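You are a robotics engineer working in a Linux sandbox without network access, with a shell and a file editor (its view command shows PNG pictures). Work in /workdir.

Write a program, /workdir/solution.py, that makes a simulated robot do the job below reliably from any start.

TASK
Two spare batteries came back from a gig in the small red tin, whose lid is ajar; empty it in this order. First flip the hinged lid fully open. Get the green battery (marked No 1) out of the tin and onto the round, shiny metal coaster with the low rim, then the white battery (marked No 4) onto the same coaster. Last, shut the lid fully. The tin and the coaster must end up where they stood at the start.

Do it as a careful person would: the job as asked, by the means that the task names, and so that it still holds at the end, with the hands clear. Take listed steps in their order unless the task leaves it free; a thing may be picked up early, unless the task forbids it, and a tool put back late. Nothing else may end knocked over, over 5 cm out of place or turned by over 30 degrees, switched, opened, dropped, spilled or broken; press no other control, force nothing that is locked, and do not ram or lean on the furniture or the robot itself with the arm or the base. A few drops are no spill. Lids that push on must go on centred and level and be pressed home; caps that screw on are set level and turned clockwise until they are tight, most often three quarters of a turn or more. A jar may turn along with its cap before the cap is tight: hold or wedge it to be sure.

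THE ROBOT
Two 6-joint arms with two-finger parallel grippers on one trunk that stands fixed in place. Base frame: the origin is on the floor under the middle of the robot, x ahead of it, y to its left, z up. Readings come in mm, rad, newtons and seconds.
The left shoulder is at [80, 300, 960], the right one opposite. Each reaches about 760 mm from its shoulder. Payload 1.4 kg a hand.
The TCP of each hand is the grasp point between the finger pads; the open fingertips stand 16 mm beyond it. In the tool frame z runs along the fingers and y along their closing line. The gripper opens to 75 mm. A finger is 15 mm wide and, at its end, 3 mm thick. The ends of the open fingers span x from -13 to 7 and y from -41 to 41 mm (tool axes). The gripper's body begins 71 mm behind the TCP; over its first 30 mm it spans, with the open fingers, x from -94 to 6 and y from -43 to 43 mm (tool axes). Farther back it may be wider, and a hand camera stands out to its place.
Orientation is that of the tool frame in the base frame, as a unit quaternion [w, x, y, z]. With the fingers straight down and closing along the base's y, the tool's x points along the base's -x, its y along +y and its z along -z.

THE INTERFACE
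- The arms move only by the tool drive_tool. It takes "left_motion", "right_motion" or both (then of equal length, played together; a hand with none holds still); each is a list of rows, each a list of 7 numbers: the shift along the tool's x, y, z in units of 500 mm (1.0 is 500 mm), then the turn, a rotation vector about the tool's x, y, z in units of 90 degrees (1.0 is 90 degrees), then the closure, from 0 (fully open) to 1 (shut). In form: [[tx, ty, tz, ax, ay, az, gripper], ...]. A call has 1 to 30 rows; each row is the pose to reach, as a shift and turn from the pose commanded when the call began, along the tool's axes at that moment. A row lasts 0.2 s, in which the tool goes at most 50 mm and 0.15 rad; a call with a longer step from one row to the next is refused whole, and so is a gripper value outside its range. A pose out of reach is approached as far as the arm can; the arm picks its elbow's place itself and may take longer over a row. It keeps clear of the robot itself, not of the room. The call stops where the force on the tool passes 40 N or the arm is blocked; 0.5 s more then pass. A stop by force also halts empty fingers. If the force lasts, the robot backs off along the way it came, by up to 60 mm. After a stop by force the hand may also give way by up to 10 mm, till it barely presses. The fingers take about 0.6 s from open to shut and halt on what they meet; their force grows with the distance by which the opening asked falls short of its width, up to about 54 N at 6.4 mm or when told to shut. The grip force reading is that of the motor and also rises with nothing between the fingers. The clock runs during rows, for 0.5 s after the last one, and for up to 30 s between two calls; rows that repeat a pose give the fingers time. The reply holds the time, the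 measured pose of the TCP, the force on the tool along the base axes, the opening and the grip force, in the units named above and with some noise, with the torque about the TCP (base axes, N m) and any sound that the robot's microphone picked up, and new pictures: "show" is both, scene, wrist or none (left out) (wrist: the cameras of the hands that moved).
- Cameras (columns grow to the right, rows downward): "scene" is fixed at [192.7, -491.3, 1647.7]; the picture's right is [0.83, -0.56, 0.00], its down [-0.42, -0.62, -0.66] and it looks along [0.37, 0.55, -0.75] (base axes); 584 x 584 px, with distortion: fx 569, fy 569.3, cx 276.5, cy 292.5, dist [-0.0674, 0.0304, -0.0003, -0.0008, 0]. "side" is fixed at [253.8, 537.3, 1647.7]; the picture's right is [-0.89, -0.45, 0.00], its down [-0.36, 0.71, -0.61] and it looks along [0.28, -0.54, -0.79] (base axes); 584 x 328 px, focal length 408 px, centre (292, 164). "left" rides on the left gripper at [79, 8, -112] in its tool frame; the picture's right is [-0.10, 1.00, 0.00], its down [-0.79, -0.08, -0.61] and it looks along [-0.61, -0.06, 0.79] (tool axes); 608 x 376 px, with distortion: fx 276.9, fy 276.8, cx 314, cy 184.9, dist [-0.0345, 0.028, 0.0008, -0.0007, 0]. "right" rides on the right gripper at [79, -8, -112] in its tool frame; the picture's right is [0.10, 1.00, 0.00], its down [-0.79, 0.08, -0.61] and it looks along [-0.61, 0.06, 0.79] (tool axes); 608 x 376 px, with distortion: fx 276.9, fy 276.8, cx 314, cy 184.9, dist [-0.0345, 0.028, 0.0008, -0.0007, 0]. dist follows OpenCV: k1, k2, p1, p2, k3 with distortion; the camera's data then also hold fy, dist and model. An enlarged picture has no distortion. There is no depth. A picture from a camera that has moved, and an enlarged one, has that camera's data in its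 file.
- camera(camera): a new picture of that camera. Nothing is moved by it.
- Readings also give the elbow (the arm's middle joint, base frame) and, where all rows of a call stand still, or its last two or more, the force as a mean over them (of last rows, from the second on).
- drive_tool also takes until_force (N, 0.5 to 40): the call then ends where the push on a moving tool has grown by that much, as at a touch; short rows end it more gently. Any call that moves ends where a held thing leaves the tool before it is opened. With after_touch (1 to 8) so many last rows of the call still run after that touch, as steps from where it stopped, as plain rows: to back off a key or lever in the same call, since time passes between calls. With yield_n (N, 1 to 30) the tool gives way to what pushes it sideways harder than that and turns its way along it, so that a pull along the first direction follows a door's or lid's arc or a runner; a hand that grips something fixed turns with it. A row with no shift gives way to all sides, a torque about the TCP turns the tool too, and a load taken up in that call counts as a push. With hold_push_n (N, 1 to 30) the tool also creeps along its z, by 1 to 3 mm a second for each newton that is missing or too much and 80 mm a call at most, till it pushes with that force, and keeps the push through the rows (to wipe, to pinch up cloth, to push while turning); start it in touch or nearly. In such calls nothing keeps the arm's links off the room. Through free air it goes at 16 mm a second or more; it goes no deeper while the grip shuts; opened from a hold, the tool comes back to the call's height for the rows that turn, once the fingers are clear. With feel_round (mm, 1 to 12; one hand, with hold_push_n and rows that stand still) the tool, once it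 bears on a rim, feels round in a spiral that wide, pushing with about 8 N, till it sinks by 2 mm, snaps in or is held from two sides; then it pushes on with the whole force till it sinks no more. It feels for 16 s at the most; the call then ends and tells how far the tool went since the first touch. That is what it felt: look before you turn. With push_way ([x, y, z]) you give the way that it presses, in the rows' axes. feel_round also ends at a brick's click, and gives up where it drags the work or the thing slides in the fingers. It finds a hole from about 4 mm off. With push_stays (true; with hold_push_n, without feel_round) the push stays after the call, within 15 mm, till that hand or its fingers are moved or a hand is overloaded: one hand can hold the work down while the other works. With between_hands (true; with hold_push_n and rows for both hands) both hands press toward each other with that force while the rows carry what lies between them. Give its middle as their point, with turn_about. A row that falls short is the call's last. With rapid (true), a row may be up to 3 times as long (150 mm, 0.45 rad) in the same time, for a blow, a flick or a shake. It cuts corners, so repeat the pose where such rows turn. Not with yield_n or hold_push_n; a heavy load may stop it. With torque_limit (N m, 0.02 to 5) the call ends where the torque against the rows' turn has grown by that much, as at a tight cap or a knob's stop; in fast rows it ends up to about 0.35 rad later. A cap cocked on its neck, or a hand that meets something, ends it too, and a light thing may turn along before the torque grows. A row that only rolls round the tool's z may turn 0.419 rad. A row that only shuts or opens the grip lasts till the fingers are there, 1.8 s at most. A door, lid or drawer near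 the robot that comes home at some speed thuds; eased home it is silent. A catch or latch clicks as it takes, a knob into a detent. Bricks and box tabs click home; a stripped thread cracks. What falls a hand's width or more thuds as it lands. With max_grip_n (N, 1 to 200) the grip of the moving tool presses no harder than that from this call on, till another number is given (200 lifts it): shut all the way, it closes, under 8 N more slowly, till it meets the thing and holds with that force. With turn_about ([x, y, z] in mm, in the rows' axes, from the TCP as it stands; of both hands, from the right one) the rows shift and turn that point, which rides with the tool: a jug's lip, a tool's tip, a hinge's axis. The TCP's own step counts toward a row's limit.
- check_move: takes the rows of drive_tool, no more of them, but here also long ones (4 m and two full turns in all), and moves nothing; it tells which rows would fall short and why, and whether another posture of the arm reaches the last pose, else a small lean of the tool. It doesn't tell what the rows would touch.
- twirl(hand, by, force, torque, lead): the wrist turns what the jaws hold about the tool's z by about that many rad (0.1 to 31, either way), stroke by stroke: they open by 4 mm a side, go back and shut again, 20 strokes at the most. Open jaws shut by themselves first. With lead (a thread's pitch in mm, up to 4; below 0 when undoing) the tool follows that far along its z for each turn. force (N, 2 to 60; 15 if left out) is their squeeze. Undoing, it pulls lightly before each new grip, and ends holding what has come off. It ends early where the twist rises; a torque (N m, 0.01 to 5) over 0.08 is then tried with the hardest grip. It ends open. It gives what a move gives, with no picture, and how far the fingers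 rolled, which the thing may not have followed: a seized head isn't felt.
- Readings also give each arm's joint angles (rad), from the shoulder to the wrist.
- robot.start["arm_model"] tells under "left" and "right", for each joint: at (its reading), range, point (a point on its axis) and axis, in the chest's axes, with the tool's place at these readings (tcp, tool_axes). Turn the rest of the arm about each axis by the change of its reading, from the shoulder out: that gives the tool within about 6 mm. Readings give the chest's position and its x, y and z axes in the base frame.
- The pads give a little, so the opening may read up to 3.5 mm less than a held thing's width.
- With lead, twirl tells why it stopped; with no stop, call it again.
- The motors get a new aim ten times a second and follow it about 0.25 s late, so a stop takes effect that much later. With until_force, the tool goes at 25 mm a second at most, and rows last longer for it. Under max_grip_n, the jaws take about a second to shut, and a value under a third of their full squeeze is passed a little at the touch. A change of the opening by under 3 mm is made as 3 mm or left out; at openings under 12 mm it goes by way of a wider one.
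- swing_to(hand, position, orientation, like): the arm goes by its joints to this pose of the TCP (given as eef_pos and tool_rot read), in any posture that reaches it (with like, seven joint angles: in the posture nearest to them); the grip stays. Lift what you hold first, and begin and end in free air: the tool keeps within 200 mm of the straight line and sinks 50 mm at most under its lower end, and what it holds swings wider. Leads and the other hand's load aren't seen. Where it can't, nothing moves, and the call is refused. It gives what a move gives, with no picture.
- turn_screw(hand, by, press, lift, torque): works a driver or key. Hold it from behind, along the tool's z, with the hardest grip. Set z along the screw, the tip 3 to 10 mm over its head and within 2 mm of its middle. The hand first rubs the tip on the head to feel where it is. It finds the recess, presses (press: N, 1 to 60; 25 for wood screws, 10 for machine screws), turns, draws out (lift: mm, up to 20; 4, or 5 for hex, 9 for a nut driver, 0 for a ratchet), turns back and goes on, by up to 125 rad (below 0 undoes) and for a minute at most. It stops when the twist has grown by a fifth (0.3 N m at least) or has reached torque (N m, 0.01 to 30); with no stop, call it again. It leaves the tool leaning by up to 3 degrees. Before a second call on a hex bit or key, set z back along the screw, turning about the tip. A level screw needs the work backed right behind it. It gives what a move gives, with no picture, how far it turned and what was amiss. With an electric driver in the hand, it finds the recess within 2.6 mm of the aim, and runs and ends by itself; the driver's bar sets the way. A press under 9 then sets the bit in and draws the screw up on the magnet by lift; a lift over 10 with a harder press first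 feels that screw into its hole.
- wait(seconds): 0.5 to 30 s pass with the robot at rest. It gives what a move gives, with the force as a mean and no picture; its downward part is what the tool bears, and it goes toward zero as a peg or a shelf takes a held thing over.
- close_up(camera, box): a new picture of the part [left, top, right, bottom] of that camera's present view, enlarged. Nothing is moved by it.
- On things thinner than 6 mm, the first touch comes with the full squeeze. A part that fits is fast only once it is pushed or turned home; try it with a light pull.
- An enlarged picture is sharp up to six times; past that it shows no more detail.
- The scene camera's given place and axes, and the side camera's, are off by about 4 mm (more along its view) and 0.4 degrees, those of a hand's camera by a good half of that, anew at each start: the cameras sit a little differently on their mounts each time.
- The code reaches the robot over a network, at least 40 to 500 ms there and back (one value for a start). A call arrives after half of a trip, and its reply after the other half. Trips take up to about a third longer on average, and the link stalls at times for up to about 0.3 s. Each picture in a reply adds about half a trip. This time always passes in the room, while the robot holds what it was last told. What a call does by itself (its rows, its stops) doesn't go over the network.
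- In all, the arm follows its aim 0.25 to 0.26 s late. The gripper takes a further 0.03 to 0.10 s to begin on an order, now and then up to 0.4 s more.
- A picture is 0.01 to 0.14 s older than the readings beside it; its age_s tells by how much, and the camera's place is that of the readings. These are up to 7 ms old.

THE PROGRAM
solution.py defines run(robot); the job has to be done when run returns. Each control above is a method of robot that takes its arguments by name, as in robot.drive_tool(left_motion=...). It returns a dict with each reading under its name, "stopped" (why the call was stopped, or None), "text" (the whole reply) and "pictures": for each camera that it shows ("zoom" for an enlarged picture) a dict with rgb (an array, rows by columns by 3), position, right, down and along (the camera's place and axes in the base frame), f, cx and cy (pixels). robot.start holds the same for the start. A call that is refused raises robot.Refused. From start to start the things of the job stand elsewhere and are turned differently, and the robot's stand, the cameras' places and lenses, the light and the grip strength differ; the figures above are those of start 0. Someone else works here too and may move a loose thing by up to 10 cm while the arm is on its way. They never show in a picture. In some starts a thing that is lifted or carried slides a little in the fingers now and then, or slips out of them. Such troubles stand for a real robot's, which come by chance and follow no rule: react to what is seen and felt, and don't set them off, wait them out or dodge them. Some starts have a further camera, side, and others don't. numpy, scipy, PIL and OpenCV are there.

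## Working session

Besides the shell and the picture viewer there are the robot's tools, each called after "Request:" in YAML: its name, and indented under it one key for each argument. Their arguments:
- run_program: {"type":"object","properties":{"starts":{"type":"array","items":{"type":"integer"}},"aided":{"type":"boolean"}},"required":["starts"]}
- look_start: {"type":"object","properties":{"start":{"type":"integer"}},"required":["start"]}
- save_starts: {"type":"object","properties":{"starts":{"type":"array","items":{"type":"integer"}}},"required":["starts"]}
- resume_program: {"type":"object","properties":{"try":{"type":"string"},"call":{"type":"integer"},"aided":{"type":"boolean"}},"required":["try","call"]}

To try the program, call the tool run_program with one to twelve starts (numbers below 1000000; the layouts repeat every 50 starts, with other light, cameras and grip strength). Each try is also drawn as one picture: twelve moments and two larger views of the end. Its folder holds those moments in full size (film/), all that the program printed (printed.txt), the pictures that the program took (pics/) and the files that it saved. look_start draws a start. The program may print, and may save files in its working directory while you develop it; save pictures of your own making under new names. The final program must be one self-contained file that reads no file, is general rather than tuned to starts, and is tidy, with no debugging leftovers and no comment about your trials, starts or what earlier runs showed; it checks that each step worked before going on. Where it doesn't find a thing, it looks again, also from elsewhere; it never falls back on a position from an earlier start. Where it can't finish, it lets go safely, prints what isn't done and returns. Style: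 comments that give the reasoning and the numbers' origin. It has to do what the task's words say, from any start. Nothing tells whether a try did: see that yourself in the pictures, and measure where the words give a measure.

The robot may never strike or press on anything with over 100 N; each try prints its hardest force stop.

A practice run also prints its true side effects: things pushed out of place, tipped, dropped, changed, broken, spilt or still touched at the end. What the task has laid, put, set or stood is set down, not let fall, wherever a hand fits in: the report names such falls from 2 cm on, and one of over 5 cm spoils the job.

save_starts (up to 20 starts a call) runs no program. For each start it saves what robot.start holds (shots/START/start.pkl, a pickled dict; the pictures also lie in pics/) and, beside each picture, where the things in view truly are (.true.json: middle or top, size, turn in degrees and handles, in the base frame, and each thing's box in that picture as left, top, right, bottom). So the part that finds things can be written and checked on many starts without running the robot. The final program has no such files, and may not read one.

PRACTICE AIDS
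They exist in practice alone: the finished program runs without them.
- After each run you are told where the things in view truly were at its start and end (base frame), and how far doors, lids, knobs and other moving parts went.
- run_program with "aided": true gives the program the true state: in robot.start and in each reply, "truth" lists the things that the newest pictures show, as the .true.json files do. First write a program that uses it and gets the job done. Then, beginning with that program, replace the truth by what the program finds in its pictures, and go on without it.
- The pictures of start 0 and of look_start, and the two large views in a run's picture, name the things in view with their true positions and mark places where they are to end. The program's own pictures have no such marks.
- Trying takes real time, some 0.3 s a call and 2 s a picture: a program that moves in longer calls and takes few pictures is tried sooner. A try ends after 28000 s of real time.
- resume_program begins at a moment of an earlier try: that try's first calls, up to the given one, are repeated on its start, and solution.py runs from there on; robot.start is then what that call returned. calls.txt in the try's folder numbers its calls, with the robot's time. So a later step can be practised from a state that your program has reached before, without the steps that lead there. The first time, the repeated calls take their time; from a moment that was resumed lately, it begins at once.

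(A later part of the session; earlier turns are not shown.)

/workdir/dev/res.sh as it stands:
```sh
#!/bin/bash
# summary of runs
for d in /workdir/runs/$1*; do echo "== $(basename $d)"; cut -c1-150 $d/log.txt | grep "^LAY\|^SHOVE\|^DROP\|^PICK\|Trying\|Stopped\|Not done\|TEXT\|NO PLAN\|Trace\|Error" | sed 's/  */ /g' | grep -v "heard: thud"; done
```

Request:
run_program:
  starts: [401,402,407,423,444,449]
  aided: true

```text
start 401: the program ran to its end; ended at 434 s after 195 calls; force stops 0; side effects: none; picture: runs/046_start401/film.png
truly, at the start (base frame, mm): pick tin lid middle [621.0, 101.0, 971.0], turned to 29.6 degrees (shut 0.0, open 115.0); rechargeable battery middle [608.0, 110.0, 942.0], turned -90.0 degrees; metal coaster middle [777.0, -55.0, 937.0], turned -169.0 degrees; rechargeable battery middle [633.0, 90.0, 942.0], turned -90.0 degrees; clear key middle [620.0, 369.0, 946.0], slid to -0.0 (shut 0.0, open 2.0); keypad full stop key middle [620.0, 388.0, 946.0], slid to -0.0 (shut 0.0, open 2.0); keypad zero key middle [620.0, 416.0, 946.0], slid to -0.0 (shut 0.0, open 2.0); keypad enter key middle [640.0, 369.0, 947.0], slid to -0.0 (shut 0.0, open 2.0); keypad three key middle [640.0, 388.0, 947.0], slid to -0.0 (shut 0.0, open 2.0); keypad two key middle [640.0, 406.0, 947.0], slid to -0.0 (shut 0.0, open 2.0); right arrow key middle [620.0, 449.0, 946.0], slid to -0.0 (shut 0.0, open 2.0); keypad one key middle [640.0, 425.0, 947.0], slid to -0.0 (shut 0.0, open 2.0); keypad equals key middle [661.0, 369.0, 948.0], slid to -0.0 (shut 0.0, open 2.0); down arrow key middle [620.0, 468.0, 946.0], slid to -0.0 (shut 0.0, open 2.0); keypad six key middle [661.0, 388.0, 948.0], slid to -0.0 (shut 0.0, open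 2.0); mouse pad middle [685.0, -301.0, 934.0], turned -90.0 degrees
truly, at the end (base frame, mm): pick tin lid middle [617.0, 97.0, 954.0], turned to -0.0 degrees (shut 0.0, open 115.0); rechargeable battery middle [775.0, -73.0, 948.0], turned -40.0 degrees; metal coaster middle [777.0, -55.0, 937.0], turned -169.0 degrees; rechargeable battery middle [760.0, -56.0, 948.0], turned -39.0 degrees; clear key middle [620.0, 369.0, 946.0], slid to -0.0 (shut 0.0, open 2.0); keypad full stop key middle [620.0, 388.0, 946.0], slid to -0.0 (shut 0.0, open 2.0); keypad zero key middle [620.0, 416.0, 946.0], slid to -0.0 (shut 0.0, open 2.0); keypad enter key middle [640.0, 369.0, 947.0], slid to -0.0 (shut 0.0, open 2.0); keypad three key middle [640.0, 388.0, 947.0], slid to -0.0 (shut 0.0, open 2.0); keypad two key middle [640.0, 406.0, 947.0], slid to -0.0 (shut 0.0, open 2.0); right arrow key middle [620.0, 449.0, 946.0], slid to -0.0 (shut 0.0, open 2.0); keypad equals key middle [661.0, 369.0, 948.0], slid to -0.0 (shut 0.0, open 2.0); keypad one key middle [640.0, 425.0, 947.0], slid to -0.0 (shut 0.0, open 2.0); keypad six key middle [661.0, 388.0, 948.0], slid to -0.0 (shut 0.0, open 2.0); down arrow key middle [620.0, 468.0, 946.0], slid to -0.0 (shut 0.0, open 2.0); keypad five key middle [661.0, 406.0, 948.0], slid to -0.0 (shut 0.0, open 2.0)
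truly, parts that move: pick tin lid turns from 0 (shut) to 115 (open) degrees: 29.6 at the start, -0 to 114.3 on the way, -0 at the end; clear key slides from 0 (shut) to 2 (open) mm: -0 at the start, -0 to -0 on the way, -0 at the end; keypad full stop key slides from 0 (shut) to 2 (open) mm: -0 at the start, -0 to -0 on the way, -0 at the end; keypad zero key slides from 0 (shut) to 2 (open) mm: -0 at the start, -0 to -0 on the way, -0 at the end; keypad enter key slides from 0 (shut) to 2 (open) mm: -0 at the start, -0 to -0 on the way, -0 at the end; keypad three key slides from 0 (shut) to 2 (open) mm: -0 at the start, -0 to -0 on the way, -0 at the end; keypad two key slides from 0 (shut) to 2 (open) mm: -0 at the start, -0 to -0 on the way, -0 at the end; right arrow key slides from 0 (shut) to 2 (open) mm: -0 at the start, -0 to -0 on the way, -0 at the end

start 402: the program ran to its end; ended at 565 s after 230 calls; force stops 1, the hardest at 40 N; side effects: none; picture: runs/046_start402/film.png
truly, at the start (base frame, mm): pick tin lid middle [621.0, 101.0, 971.0], turned to 29.6 degrees (shut 0.0, open 115.0); rechargeable battery middle [608.0, 110.0, 942.0], turned -90.0 degrees; metal coaster middle [760.0, -3.0, 937.0], turned 48.0 degrees; rechargeable battery middle [633.0, 89.0, 942.0], turned -90.0 degrees; clear key middle [620.0, 369.0, 946.0], slid to -0.0 (shut 0.0, open 2.0); keypad full stop key middle [620.0, 388.0, 946.0], slid to -0.0 (shut 0.0, open 2.0); keypad zero key middle [620.0, 416.0, 946.0], slid to -0.0 (shut 0.0, open 2.0); keypad enter key middle [640.0, 369.0, 947.0], slid to -0.0 (shut 0.0, open 2.0); keypad three key middle [640.0, 388.0, 947.0], slid to -0.0 (shut 0.0, open 2.0); keypad two key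 middle [640.0, 406.0, 947.0], slid to -0.0 (shut 0.0, open 2.0); right arrow key middle [620.0, 449.0, 946.0], slid to -0.0 (shut 0.0, open 2.0); keypad equals key middle [661.0, 369.0, 948.0], slid to -0.0 (shut 0.0, open 2.0); keypad one key middle [640.0, 425.0, 947.0], slid to -0.0 (shut 0.0, open 2.0); keypad six key middle [661.0, 388.0, 948.0], slid to -0.0 (shut 0.0, open 2.0); keypad five key middle [661.0, 406.0, 948.0], slid to -0.0 (shut 0.0, open 2.0); mouse pad middle [685.0, -301.0, 934.0], turned -90.0 degrees
truly, at the end (base frame, mm): pick tin lid middle [617.0, 97.0, 954.0], turned to -0.0 degrees (shut 0.0, open 115.0); rechargeable battery middle [739.0, -18.0, 948.0], turned -72.0 degrees; metal coaster middle [760.0, -3.0, 937.0], turned 48.0 degrees; rechargeable battery middle [740.0, 4.0, 948.0], turned 87.0 degrees; clear key middle [620.0, 369.0, 946.0], slid to -0.0 (shut 0.0, open 2.0); keypad full stop key middle [620.0, 388.0, 946.0], slid to -0.0 (shut 0.0, open 2.0); keypad enter key middle [640.0, 369.0, 947.0], slid to -0.0 (shut 0.0, open 2.0); keypad zero key middle [620.0, 416.0, 946.0], slid to -0.0 (shut 0.0, open 2.0); keypad three key middle [640.0, 388.0, 947.0], slid to -0.0 (shut 0.0, open 2.0); keypad two key middle [640.0, 406.0, 947.0], slid to -0.0 (shut 0.0, open 2.0); keypad equals key middle [661.0, 369.0, 948.0], slid to -0.0 (shut 0.0, open 2.0); right arrow key middle [620.0, 449.0, 946.0], slid to -0.0 (shut 0.0, open 2.0); keypad one key middle [640.0, 425.0, 947.0], slid to -0.0 (shut 0.0, open 2.0); keypad six key middle [661.0, 388.0, 948.0], slid to -0.0 (shut 0.0, open 2.0); down arrow key middle [620.0, 468.0, 946.0], slid to -0.0 (shut 0.0, open 2.0); keypad five key middle [661.0, 406.0, 948.0],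 slid to -0.0 (shut 0.0, open 2.0)
truly, parts that move: pick tin lid turns from 0 (shut) to 115 (open) degrees: 29.6 at the start, -0 to 114.5 on the way, -0 at the end; clear key slides from 0 (shut) to 2 (open) mm: -0 at the start, -0 to -0 on the way, -0 at the end; keypad full stop key slides from 0 (shut) to 2 (open) mm: -0 at the start, -0 to -0 on the way, -0 at the end; keypad zero key slides from 0 (shut) to 2 (open) mm: -0 at the start, -0 to -0 on the way, -0 at the end; keypad enter key slides from 0 (shut) to 2 (open) mm: -0 at the start, -0 to -0 on the way, -0 at the end; keypad three key slides from 0 (shut) to 2 (open) mm: -0 at the start, -0 to -0 on the way, -0 at the end; keypad two key slides from 0 (shut) to 2 (open) mm: -0 at the start, -0 to -0 on the way, -0 at the end; right arrow key slides from 0 (shut) to 2 (open) mm: -0 at the start, -0 to -0 on the way, -0 at the end
Trying again: the left arm stopped in row 21 (left hand): the force on the tool passed its limit at 40 N (the readings are from after the stop); the commanded pose is now the measured one

start 407: the program ran to its end; ended at 559 s after 224 calls; force stops 0; side effects: none; picture: runs/046_start407/film.png
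truly, at the start (base frame, mm): pick tin lid middle [621.0, 101.0, 971.0], turned to 29.6 degrees (shut 0.0, open 115.0); rechargeable battery middle [608.0, 110.0, 942.0], turned -90.0 degrees; metal coaster middle [737.0, -31.0, 937.0], turned -114.0 degrees; rechargeable battery middle [633.0, 90.0, 942.0], turned -90.0 degrees; clear key middle [620.0, 369.0, 946.0], slid to -0.0 (shut 0.0, open 2.0); keypad full stop key middle [620.0, 388.0, 946.0], slid to -0.0 (shut 0.0, open 2.0); keypad zero key middle [620.0, 416.0, 946.0], slid to -0.0 (shut 0.0, open 2.0); keypad enter key middle [640.0, 369.0, 947.0], slid to -0.0 (shut 0.0, open 2.0); keypad three key middle [640.0, 388.0, 947.0], slid to -0.0 (shut 0.0, open 2.0); keypad two key middle [640.0, 406.0, 947.0], slid to -0.0 (shut 0.0, open 2.0); right arrow key middle [620.0, 449.0, 946.0], slid to -0.0 (shut 0.0, open 2.0); keypad one key middle [640.0, 425.0, 947.0], slid to -0.0 (shut 0.0, open 2.0); keypad equals key middle [661.0, 369.0, 948.0], slid to -0.0 (shut 0.0, open 2.0); down arrow key middle [620.0, 468.0, 946.0], slid to -0.0 (shut 0.0, open 2.0); keypad six key middle [661.0, 388.0, 948.0], slid to -0.0 (shut 0.0, open 2.0); keypad five key middle [661.0, 406.0, 948.0], slid to -0.0 (shut 0.0, open 2.0)
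truly, at the end (base frame, mm): pick tin lid middle [617.0, 97.0, 954.0], turned to -0.0 degrees (shut 0.0, open 115.0); rechargeable battery middle [737.0, -48.0, 948.0], turned -53.0 degrees; metal coaster middle [737.0, -31.0, 937.0], turned -114.0 degrees; rechargeable battery middle [720.0, -26.0, 948.0], turned -52.0 degrees; clear key middle [620.0, 369.0, 946.0], slid to -0.0 (shut 0.0, open 2.0); keypad full stop key middle [620.0, 388.0, 946.0], slid to -0.0 (shut 0.0, open 2.0); keypad enter key middle [640.0, 369.0, 947.0], slid to -0.0 (shut 0.0, open 2.0); keypad zero key middle [620.0, 416.0, 946.0], slid to -0.0 (shut 0.0, open 2.0); keypad three key middle [640.0, 388.0, 947.0], slid to -0.0 (shut 0.0, open 2.0); keypad two key middle [640.0, 406.0, 947.0], slid to -0.0 (shut 0.0, open 2.0); keypad equals key middle [661.0, 369.0, 948.0], slid to -0.0 (shut 0.0, open 2.0); right arrow key middle [620.0, 449.0, 946.0], slid to -0.0 (shut 0.0, open 2.0); keypad one key middle [640.0, 425.0, 947.0], slid to -0.0 (shut 0.0, open 2.0); keypad six key middle [661.0, 388.0, 948.0], slid to -0.0 (shut 0.0, open 2.0); down arrow key middle [620.0, 468.0, 946.0], slid to -0.0 (shut 0.0, open 2.0); keypad five key middle [661.0, 406.0, 948.0], slid to -0.0 (shut 0.0, open 2.0)
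truly, parts that move: pick tin lid turns from 0 (shut) to 115 (open) degrees: 29.6 at the start, -0 to 114 on the way, -0 at the end; clear key slides from 0 (shut) to 2 (open) mm: -0 at the start, -0 to -0 on the way, -0 at the end; keypad full stop key slides from 0 (shut) to 2 (open) mm: -0 at the start, -0 to -0 on the way, -0 at the end; keypad zero key slides from 0 (shut) to 2 (open) mm: -0 at the start, -0 to -0 on the way, -0 at the end; keypad enter key slides from 0 (shut) to 2 (open) mm: -0 at the start, -0 to -0 on the way, -0 at the end; keypad three key slides from 0 (shut) to 2 (open) mm: -0 at the start, -0 to -0 on the way, -0 at the end; keypad two key slides from 0 (shut) to 2 (open) mm: -0 at the start, -0 to -0 on the way, -0 at the end; right arrow key slides from 0 (shut) to 2 (open) mm: -0 at the start, -0 to -0 on the way, -0 at the end
Trying again: the coaster was not seen where it was expected

start 423: the program ran to its end; ended at 387 s after 182 calls; force stops 0; side effects: none; picture: runs/046_start423/film.png
truly, at the start (base frame, mm): pick tin lid middle [621.0, 1.0, 971.0], turned to 29.6 degrees (shut 0.0, open 115.0); rechargeable battery middle [608.0, 10.0, 942.0], turned -90.0 degrees; metal coaster middle [779.0, -122.0, 937.0], turned -6.0 degrees; rechargeable battery middle [633.0, -10.0, 942.0], turned -90.0 degrees; keypad zero key middle [620.0, 316.0, 946.0], slid to -0.0 (shut 0.0, open 2.0); keypad full stop key middle [620.0, 288.0, 946.0], slid to -0.0 (shut 0.0, open 2.0); clear key middle [620.0, 269.0, 946.0], slid to -0.0 (shut 0.0, open 2.0); right arrow key middle [620.0, 349.0, 946.0], slid to -0.0 (shut 0.0, open 2.0); down arrow key middle [620.0, 368.0, 946.0], slid to -0.0 (shut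 0.0, open 2.0); left arrow key middle [620.0, 386.0, 946.0], slid to -0.0 (shut 0.0, open 2.0); keypad two key middle [640.0, 306.0, 947.0], slid to -0.0 (shut 0.0, open 2.0); keypad three key middle [640.0, 288.0, 947.0], slid to -0.0 (shut 0.0, open 2.0); keypad one key middle [640.0, 325.0, 947.0], slid to -0.0 (shut 0.0, open 2.0); keypad enter key middle [640.0, 269.0, 947.0], slid to -0.0 (shut 0.0, open 2.0); right control key middle [620.0, 416.0, 946.0], slid to -0.0 (shut 0.0, open 2.0); up arrow key middle [640.0, 368.0, 947.0], slid to -0.0 (shut 0.0, open 2.0)
truly, at the end (base frame, mm): pick tin lid middle [616.0, -2.0, 954.0], turned to -0.0 degrees (shut 0.0, open 115.0); rechargeable battery middle [779.0, -143.0, 948.0], turned -52.0 degrees; metal coaster middle [779.0, -122.0, 937.0], turned -6.0 degrees; rechargeable battery middle [761.0, -119.0, 948.0], turned -43.0 degrees; keypad zero key middle [620.0, 316.0, 946.0], slid to -0.0 (shut 0.0, open 2.0); keypad full stop key middle [620.0, 288.0, 946.0], slid to -0.0 (shut 0.0, open 2.0); clear key middle [620.0, 269.0, 946.0], slid to -0.0 (shut 0.0, open 2.0); right arrow key middle [620.0, 349.0, 946.0], slid to -0.0 (shut 0.0, open 2.0); down arrow key middle [620.0, 368.0, 946.0], slid to -0.0 (shut 0.0, open 2.0); left arrow key middle [620.0, 386.0, 946.0], slid to -0.0 (shut 0.0, open 2.0); keypad two key middle [640.0, 306.0, 947.0], slid to -0.0 (shut 0.0, open 2.0); keypad three key middle [640.0, 288.0, 947.0], slid to -0.0 (shut 0.0, open 2.0); keypad one key middle [640.0, 325.0, 947.0], slid to -0.0 (shut 0.0, open 2.0); keypad enter key middle [640.0, 269.0, 947.0], slid to -0.0 (shut 0.0, open 2.0); up arrow key middle [640.0, 368.0, 947.0], slid to -0.0 (shut 0.0, open 2.0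); right control key middle [620.0, 416.0, 946.0], slid to -0.0 (shut 0.0, open 2.0)
truly, parts that move: pick tin lid turns from 0 (shut) to 115 (open) degrees: 29.6 at the start, -0 to 115 on the way, -0 at the end; keypad zero key slides from 0 (shut) to 2 (open) mm: -0 at the start, -0 to -0 on the way, -0 at the end; keypad full stop key slides from 0 (shut) to 2 (open) mm: -0 at the start, -0 to -0 on the way, -0 at the end; clear key slides from 0 (shut) to 2 (open) mm: -0 at the start, -0 to -0 on the way, -0 at the end; right arrow key slides from 0 (shut) to 2 (open) mm: -0 at the start, -0 to -0 on the way, -0 at the end; down arrow key slides from 0 (shut) to 2 (open) mm: -0 at the start, -0 to -0 on the way, -0 at the end; left arrow key slides from 0 (shut) to 2 (open) mm: -0 at the start, -0 to -0 on the way, -0 at the end; keypad two key slides from 0 (shut) to 2 (open) mm: -0 at the start, -0 to -0 on the way, -0 at the end

start 444: the program ran to its end; ended at 652 s after 294 calls; force stops 0; side effects: none; picture: runs/046_start444/film.png
truly, at the start (base frame, mm): pick tin lid middle [571.0, 101.0, 971.0], turned to 29.6 degrees (shut 0.0, open 115.0); rechargeable battery middle [558.0, 110.0, 942.0], turned -90.0 degrees; metal coaster middle [734.0, -53.0, 937.0], turned 117.0 degrees; rechargeable battery middle [583.0, 90.0, 942.0], turned -90.0 degrees; clear key middle [570.0, 369.0, 946.0], slid to -0.0 (shut 0.0, open 2.0); keypad full stop key middle [570.0, 388.0, 946.0], slid to -0.0 (shut 0.0, open 2.0); keypad zero key middle [570.0, 416.0, 946.0], slid to -0.0 (shut 0.0, open 2.0); keypad enter key middle [590.0, 369.0, 947.0], slid to -0.0 (shut 0.0, open 2.0); keypad three key middle [590.0, 388.0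, 947.0], slid to -0.0 (shut 0.0, open 2.0); right arrow key middle [570.0, 449.0, 946.0], slid to -0.0 (shut 0.0, open 2.0); keypad two key middle [590.0, 406.0, 947.0], slid to -0.0 (shut 0.0, open 2.0); keypad one key middle [590.0, 425.0, 947.0], slid to -0.0 (shut 0.0, open 2.0); down arrow key middle [570.0, 468.0, 946.0], slid to -0.0 (shut 0.0, open 2.0); keypad equals key middle [611.0, 369.0, 948.0], slid to -0.0 (shut 0.0, open 2.0); keypad six key middle [611.0, 388.0, 948.0], slid to -0.0 (shut 0.0, open 2.0); left arrow key middle [570.0, 486.0, 946.0], slid to -0.0 (shut 0.0, open 2.0)
truly, at the end (base frame, mm): pick tin lid middle [567.0, 97.0, 954.0], turned to -0.0 degrees (shut 0.0, open 115.0); rechargeable battery middle [728.0, -75.0, 948.0], turned -47.0 degrees; metal coaster middle [734.0, -53.0, 937.0], turned 117.0 degrees; rechargeable battery middle [713.0, -54.0, 948.0], turned 136.0 degrees; clear key middle [570.0, 369.0, 946.0], slid to -0.0 (shut 0.0, open 2.0); keypad full stop key middle [570.0, 388.0, 946.0], slid to -0.0 (shut 0.0, open 2.0); keypad zero key middle [570.0, 416.0, 946.0], slid to -0.0 (shut 0.0, open 2.0); keypad enter key middle [590.0, 369.0, 947.0], slid to -0.0 (shut 0.0, open 2.0); keypad three key middle [590.0, 388.0, 947.0], slid to -0.0 (shut 0.0, open 2.0); keypad two key middle [590.0, 406.0, 947.0], slid to -0.0 (shut 0.0, open 2.0); right arrow key middle [570.0, 449.0, 946.0], slid to -0.0 (shut 0.0, open 2.0); keypad equals key middle [611.0, 369.0, 948.0], slid to -0.0 (shut 0.0, open 2.0); keypad one key middle [590.0, 425.0, 947.0], slid to -0.0 (shut 0.0, open 2.0); keypad six key middle [611.0, 388.0, 948.0], slid to -0.0 (shut 0.0, open 2.0); down arrow key middle [570.0, 468.0, 946.0], slid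 to -0.0 (shut 0.0, open 2.0); keypad five key middle [611.0, 406.0, 948.0], slid to -0.0 (shut 0.0, open 2.0)
truly, parts that move: pick tin lid turns from 0 (shut) to 115 (open) degrees: 29.6 at the start, -0 to 114.6 on the way, -0 at the end; clear key slides from 0 (shut) to 2 (open) mm: -0 at the start, -0 to -0 on the way, -0 at the end; keypad full stop key slides from 0 (shut) to 2 (open) mm: -0 at the start, -0 to -0 on the way, -0 at the end; keypad zero key slides from 0 (shut) to 2 (open) mm: -0 at the start, -0 to -0 on the way, -0 at the end; keypad enter key slides from 0 (shut) to 2 (open) mm: -0 at the start, -0 to -0 on the way, -0 at the end; keypad three key slides from 0 (shut) to 2 (open) mm: -0 at the start, -0 to -0 on the way, -0 at the end; right arrow key slides from 0 (shut) to 2 (open) mm: -0 at the start, -0 to -0 on the way, -0 at the end; keypad two key slides from 0 (shut) to 2 (open) mm: -0 at the start, -0 to -0 on the way, -0 at the end
Trying again: the fingers closed to 0 mm instead of on the green battery
Trying again: the right arm stopped in row 8 (right hand): the held thing left the tool; the commanded pose is now the measured one
Trying again: the right arm stopped in row 9 (right hand): the held thing left the tool; the commanded pose is now the measured one

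start 449: the program ran to its end; ended at 492 s after 224 calls; force stops 0; side effects: none; picture: runs/046_start449/film.png
truly, at the start (base frame, mm): pick tin lid middle [621.0, 1.0, 971.0], turned to 29.6 degrees (shut 0.0, open 115.0); rechargeable battery middle [608.0, 10.0, 942.0], turned -90.0 degrees; metal coaster middle [733.0, -85.0, 937.0], turned -86.0 degrees; rechargeable battery middle [633.0, -10.0, 942.0], turned -90.0 degrees; keypad full stop key middle [620.0, 288.0, 946.0], slid to -0.0 (shut 0.0, open 2.0); keypad zero key middle [620.0, 316.0, 946.0], slid to -0.0 (shut 0.0, open 2.0); clear key middle [620.0, 269.0, 946.0], slid to -0.0 (shut 0.0, open 2.0); right arrow key middle [620.0, 349.0, 946.0], slid to -0.0 (shut 0.0, open 2.0); down arrow key middle [620.0, 368.0, 946.0], slid to -0.0 (shut 0.0, open 2.0); left arrow key middle [620.0, 386.0, 946.0], slid to -0.0 (shut 0.0, open 2.0); keypad two key middle [640.0, 306.0, 947.0], slid to -0.0 (shut 0.0, open 2.0); keypad three key middle [640.0, 288.0, 947.0], slid to -0.0 (shut 0.0, open 2.0); keypad one key middle [640.0, 325.0, 947.0], slid to -0.0 (shut 0.0, open 2.0); keypad enter key middle [640.0, 269.0, 947.0], slid to -0.0 (shut 0.0, open 2.0); right control key middle [620.0, 416.0, 946.0], slid to -0.0 (shut 0.0, open 2.0); up arrow key middle [640.0, 368.0, 947.0], slid to -0.0 (shut 0.0, open 2.0)
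truly, at the end (base frame, mm): pick tin lid middle [616.0, -3.0, 954.0], turned to -0.0 degrees (shut 0.0, open 115.0); rechargeable battery middle [730.0, -102.0, 948.0], turned -55.0 degrees; metal coaster middle [733.0, -85.0, 937.0], turned -86.0 degrees; rechargeable battery middle [715.0, -80.0, 948.0], turned 124.0 degrees; keypad full stop key middle [620.0, 288.0, 946.0], slid to -0.0 (shut 0.0, open 2.0); keypad zero key middle [620.0, 316.0, 946.0], slid to -0.0 (shut 0.0, open 2.0); clear key middle [620.0, 269.0, 946.0], slid to -0.0 (shut 0.0, open 2.0); right arrow key middle [620.0, 349.0, 946.0], slid to -0.0 (shut 0.0, open 2.0); down arrow key middle [620.0, 368.0, 946.0], slid to -0.0 (shut 0.0, open 2.0); left arrow key middle [620.0, 386.0, 946.0], slid to -0.0 (shut 0.0, open 2.0); keypad two key middle [640.0, 306.0, 947.0], slid to -0.0 (shut 0.0, open 2.0); keypad three key middle [640.0, 288.0, 947.0], slid to -0.0 (shut 0.0, open 2.0); keypad one key middle [640.0, 325.0, 947.0], slid to -0.0 (shut 0.0, open 2.0); keypad enter key middle [640.0, 269.0, 947.0], slid to -0.0 (shut 0.0, open 2.0); up arrow key middle [640.0, 368.0, 947.0], slid to -0.0 (shut 0.0, open 2.0); right control key middle [620.0, 416.0, 946.0], slid to -0.0 (shut 0.0, open 2.0)
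truly, parts that move: pick tin lid turns from 0 (shut) to 115 (open) degrees: 29.6 at the start, -0 to 115 on the way, -0 at the end; keypad full stop key slides from 0 (shut) to 2 (open) mm: -0 at the start, -0 to -0 on the way, -0 at the end; keypad zero key slides from 0 (shut) to 2 (open) mm: -0 at the start, -0 to -0 on the way, -0 at the end; clear key slides from 0 (shut) to 2 (open) mm: -0 at the start, -0 to -0 on the way, -0 at the end; right arrow key slides from 0 (shut) to 2 (open) mm: -0 at the start, -0 to -0 on the way, -0 at the end; down arrow key slides from 0 (shut) to 2 (open) mm: -0 at the start, -0 to -0 on the way, -0 at the end; left arrow key slides from 0 (shut) to 2 (open) mm: -0 at the start, -0 to -0 on the way, -0 at the end; keypad two key slides from 0 (shut) to 2 (open) mm: -0 at the start, -0 to -0 on the way, -0 at the end
Trying again: the fingers closed to 0 mm instead of on the white battery
```

```bash
cd /workdir; cut -c1-140 runs/046_start402/log.txt | sed 's/  */ /g' | grep -B12 -A8 "Trying again" | head -30; dev/res.sh 046_start402 | cut -c1-100; echo; cut -c1-130 runs/046_start407/log.txt | sed 's/  */ /g' | grep -B5 -A2 "Trying again"; for s in 444 449; do echo; cut -c1-130 runs/046_start$s/log.txt | sed 's/  */ /g' | grep -v " to \[\|fit\|open" | grep -B2 -A3 "closed to"; done
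```

```text
 left to [ 697.3 8.8 1007.6] miss [0.3 0.6 4.5] w 13.0 t 343.7 F [-10.9, 5.0, -2.6]
 open 0.0 -> 13.7 t 345.6
 left to [698.7 8.2 973.6] miss [-2.4 1.3 -3.4] w 13.7 t 348.9 F [5.5, -2.6, 2.7]
 open 17.8 -> 17.4 t 351.9
 open 27.0 -> 27.5 t 355.1
 left to [678.8 5. 977.6] miss [-0.6 0.2 1.5] w 27.5 t 360.7 F [8.8, -3.6, 1.4]
 open 0.0 -> 0.0 t 363.2
 left to [680. 3.4 974.8] miss [ 0.7 0.8 -1.3] w 0.0 t 365.4 F [-14.1, 5.9, -2.2]
 left to [680. 3.4 974.8] miss [ 0.1 -0.5 6.6] w 0.0 t 367.2 F [2.8, -1.0, 1.2]
 left to [680. 3.4 974.8] miss [-0.1 -0.2 1.5] w 0.0 t 369.1 F [-3.0, 2.7, -1.7]
TEXT stops so far: 1, the hardest at 40 N | stopped in row 21 (left hand): the force on the tool passed its limit at 40 N (the readings are 
 left to [702.1 7.1 974.7] miss [-1. 3. 11.9] w 0.0 t 374.4 F [8.5, -4.0, -0.7]
Trying again: the left arm stopped in row 21 (left hand): the force on the tool passed its limit at 40 N (the readings are from after the st
TEXT stops so far: 1, the hardest at 40 N
 left to [702.6 4.3 987.8] miss [ 1.4 -0.9 -15.2] w 0.0 t 377.3 F [6.6, -3.1, 0.8]
TEXT stops so far: 1, the hardest at 40 N
TEXT stops so far: 1, the hardest at 40 N
 left to [ 656.4 53.3 1061.8] miss [ 2. -1.8 -10.5] w 75.0 t 385.3 F [3.9, -0.8, -0.4]
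 [56] fit coaster left q 0.94 s 1.3 tin [615.1 100.5] yaw -39.6 lid 114.4 co [753.5 -5.1] desk 930.9 0.1s
 [57] green 0.86 coaster [732.4 -20.3 945.9] yaw 17 true [739. -18. 948.] 0.6s
 [58] white 0.87 coaster [733.4 2.6 945.9] yaw -5 true [740. 4. 948.] 0.5s
== 046_start402
PICK green cost 5.1 w 20.0 at [603.6 109.4 948.9]
LAY green cost 2.6 at [584.1 -1.9 937.8] yaw -15 twist 0 slope -0
PICK green cost 2.5 w 32.0 at [554.7 3.3 946.9]
LAY green cost 12.9 at [725.5 -20.6 945.8] yaw 16 twist -45 slope -0
PICK white cost 3.7 w 20.0 at [628.5 88.2 949.1]
LAY white cost 2.2 at [584.4 -1.4 938. ] yaw -15 twist 0 slope -0
PICK white cost 4.9 w 32.0 at [554.9 4.7 946.2]
LAY white cost 13.4 at [725.5 11.4 946. ] yaw 8 twist -31 slope 0
TEXT stops so far: 1, the hardest at 40 N | stopped in row 21 (left hand): the force on the tool pas
Trying again: the left arm stopped in row 21 (left hand): the force on the tool passed its limit at 
TEXT stops so far: 1, the hardest at 40 N
TEXT stops so far: 1, the hardest at 40 N
TEXT stops so far: 1, the hardest at 40 N
TEXT stops so far: 1, the hardest at 40 N
TEXT stops so far: 1, the hardest at 40 N
TEXT stops so far: 1, the hardest at 40 N
TEXT stops so far: 1, the hardest at 40 N
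TEXT stops so far: 1, the hardest at 40 N
TEXT stops so far: 1, the hardest at 40 N
TEXT stops so far: 1, the hardest at 40 N
TEXT stops so far: 1, the hardest at 40 N
TEXT stops so far: 1, the hardest at 40 N
TEXT stops so far: 1, the hardest at 40 N
TEXT stops so far: 1, the hardest at 40 N
TEXT stops so far: 1, the hardest at 40 N
TEXT stops so far: 1, the hardest at 40 N
TEXT stops so far: 1, the hardest at 40 N
TEXT stops so far: 1, the hardest at 40 N
TEXT stops so far: 1, the hardest at 40 N
TEXT stops so far: 1, the hardest at 40 N
TEXT stops so far: 1, the hardest at 40 N
TEXT stops so far: 1, the hardest at 40 N
TEXT stops so far: 1, the hardest at 40 N
TEXT stops so far: 1, the hardest at 40 N
TEXT stops so far: 1, the hardest at 40 N
TEXT stops so far: 1, the hardest at 40 N
TEXT stops so far: 1, the hardest at 40 N
TEXT stops so far: 1, the hardest at 40 N
TEXT stops so far: 1, the hardest at 40 N
TEXT stops so far: 1, the hardest at 40 N
TEXT stops so far: 1, the hardest at 40 N
TEXT stops so far: 1, the hardest at 40 N
TEXT stops so far: 1, the hardest at 40 N
TEXT stops so far: 1, the hardest at 40 N
TEXT stops so far: 1, the hardest at 40 N
TEXT stops so far: 1, the hardest at 40 N
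TEXT stops so far: 1, the hardest at 40 N
TEXT stops so far: 1, the hardest at 40 N
TEXT stops so far: 1, the hardest at 40 N
TEXT stops so far: 1, the hardest at 40 N
TEXT stops so far: 1, the hardest at 40 N
TEXT stops so far: 1, the hardest at 40 N
TEXT stops so far: 1, the hardest at 40 N
TEXT stops so far: 1, the hardest at 40 N
TEXT stops so far: 1, the hardest at 40 N
TEXT stops so far: 1, the hardest at 40 N
TEXT stops so far: 1, the hardest at 40 N
TEXT stops so far: 1, the hardest at 40 N
TEXT stops so far: 1, the hardest at 40 N
TEXT stops so far: 1, the hardest at 40 N
TEXT stops so far: 1, the hardest at 40 N
TEXT stops so far: 1, the hardest at 40 N
TEXT stops so far: 1, the hardest at 40 N
TEXT stops so far: 1, the hardest at 40 N
TEXT stops so far: 1, the hardest at 40 N

 [36] fit coaster scene q 0.00 s 0.0 tin [617.6 102.1] yaw -39.5 lid 113.2 co [600. 128.] desk 932.4 0.1s
 [37] fit coaster side q 0.83 s 0.0 tin [617.6 102.1] yaw -39.5 lid 113.2 co [735.7 -28.1] desk 932.4 0.1s
 [38] fit coaster side q 0.35 s 0.2 tin [617.6 102.1] yaw -39.5 lid 113.2 co [620.4 99. ] desk 932.4 0.1s
 [39] fit coaster side q 0.29 s 0.1 tin [617.6 102.1] yaw -39.5 lid 113.2 co [585.8 -17.1] desk 932.4 0.1s
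 [40] fit coaster right q 0.93 s 0.8 tin [617.4 101.9] yaw -39.5 lid 113.2 co [732.7 -34.9] desk 932.3 0.3s
Trying again: the coaster was not seen where it was expected
 right to [ 533.5 -7.7 1036.7] miss [-0.6 -0.9 -2.3] w 74.9 t 201.0 F [-4.8, -5.3, -3.2]
 [41] fit tin right q 0.77 s 1.4 tin [617. 101.5] yaw -39.7 lid 113.3 co [735.3 -34.7] desk 931.9 0.1s

 [30] green 0.89 mat [534.6 -0.4 941. ] yaw -16 true [530. -1. 940.] 0.4s
PICK green cost 4.9 w 32.0 at [507.1 7.5 949.2]
Trying again: the fingers closed to 0 mm instead of on the green battery
 [34] white 0.99 tin [588.9 90.2 943.1] yaw -1 true [583. 89. 942.] 0.4s
 [36] green 0.60 mat [482.6 75.9 941.3] yaw -65 true [476. 74. 940.] 0.4s
 [39] green 0.65 mat [481.2 75.9 941.3] yaw -64 true [476. 74. 940.] 0.4s

 [56] white 1.03 mat [585.7 -97.7 941. ] yaw -31 true [578. -94. 940.] 0.8s
PICK white cost 5.0 w 32.0 at [561. -83.2 949.3]
Trying again: the fingers closed to 0 mm instead of on the white battery
 [58] green 0.75 coaster [ 737.2 -105.1 949.1] yaw 37 true [ 730. -102. 948.] 0.3s
 [61] white 0.24 mat [ 547.4 -153.5 941. ] yaw -69 true [569. -23. 940.] 0.4s
 [63] white 0.21 mat [596. 34.8 940.8] yaw 34 true [569. -23. 940.] 0.3s
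```

```bash
cd /workdir/dev; wc -l p*.py; cat mk.sh; ls /workdir/runs | tail -20
```

```text
  397 p1.py
  412 p2.py
  387 p3.py
  108 p4.py
  481 p5.py
 1785 total
#!/bin/bash
cd /workdir/dev; cat p1.py p2.py p3.py p4.py p5.py "$@" > ../solution.py; python3 -m py_compile ../solution.py && echo built; rm -rf ../__pycache__
038_start67
039_start69
039_start70
040_start69
040_start83
041_start203
041_start256
041_start309
041_start362
042_start256
043_start203
044_start203
045_start256
045_start74
046_start401
046_start402
046_start407
046_start423
046_start444
046_start449
```

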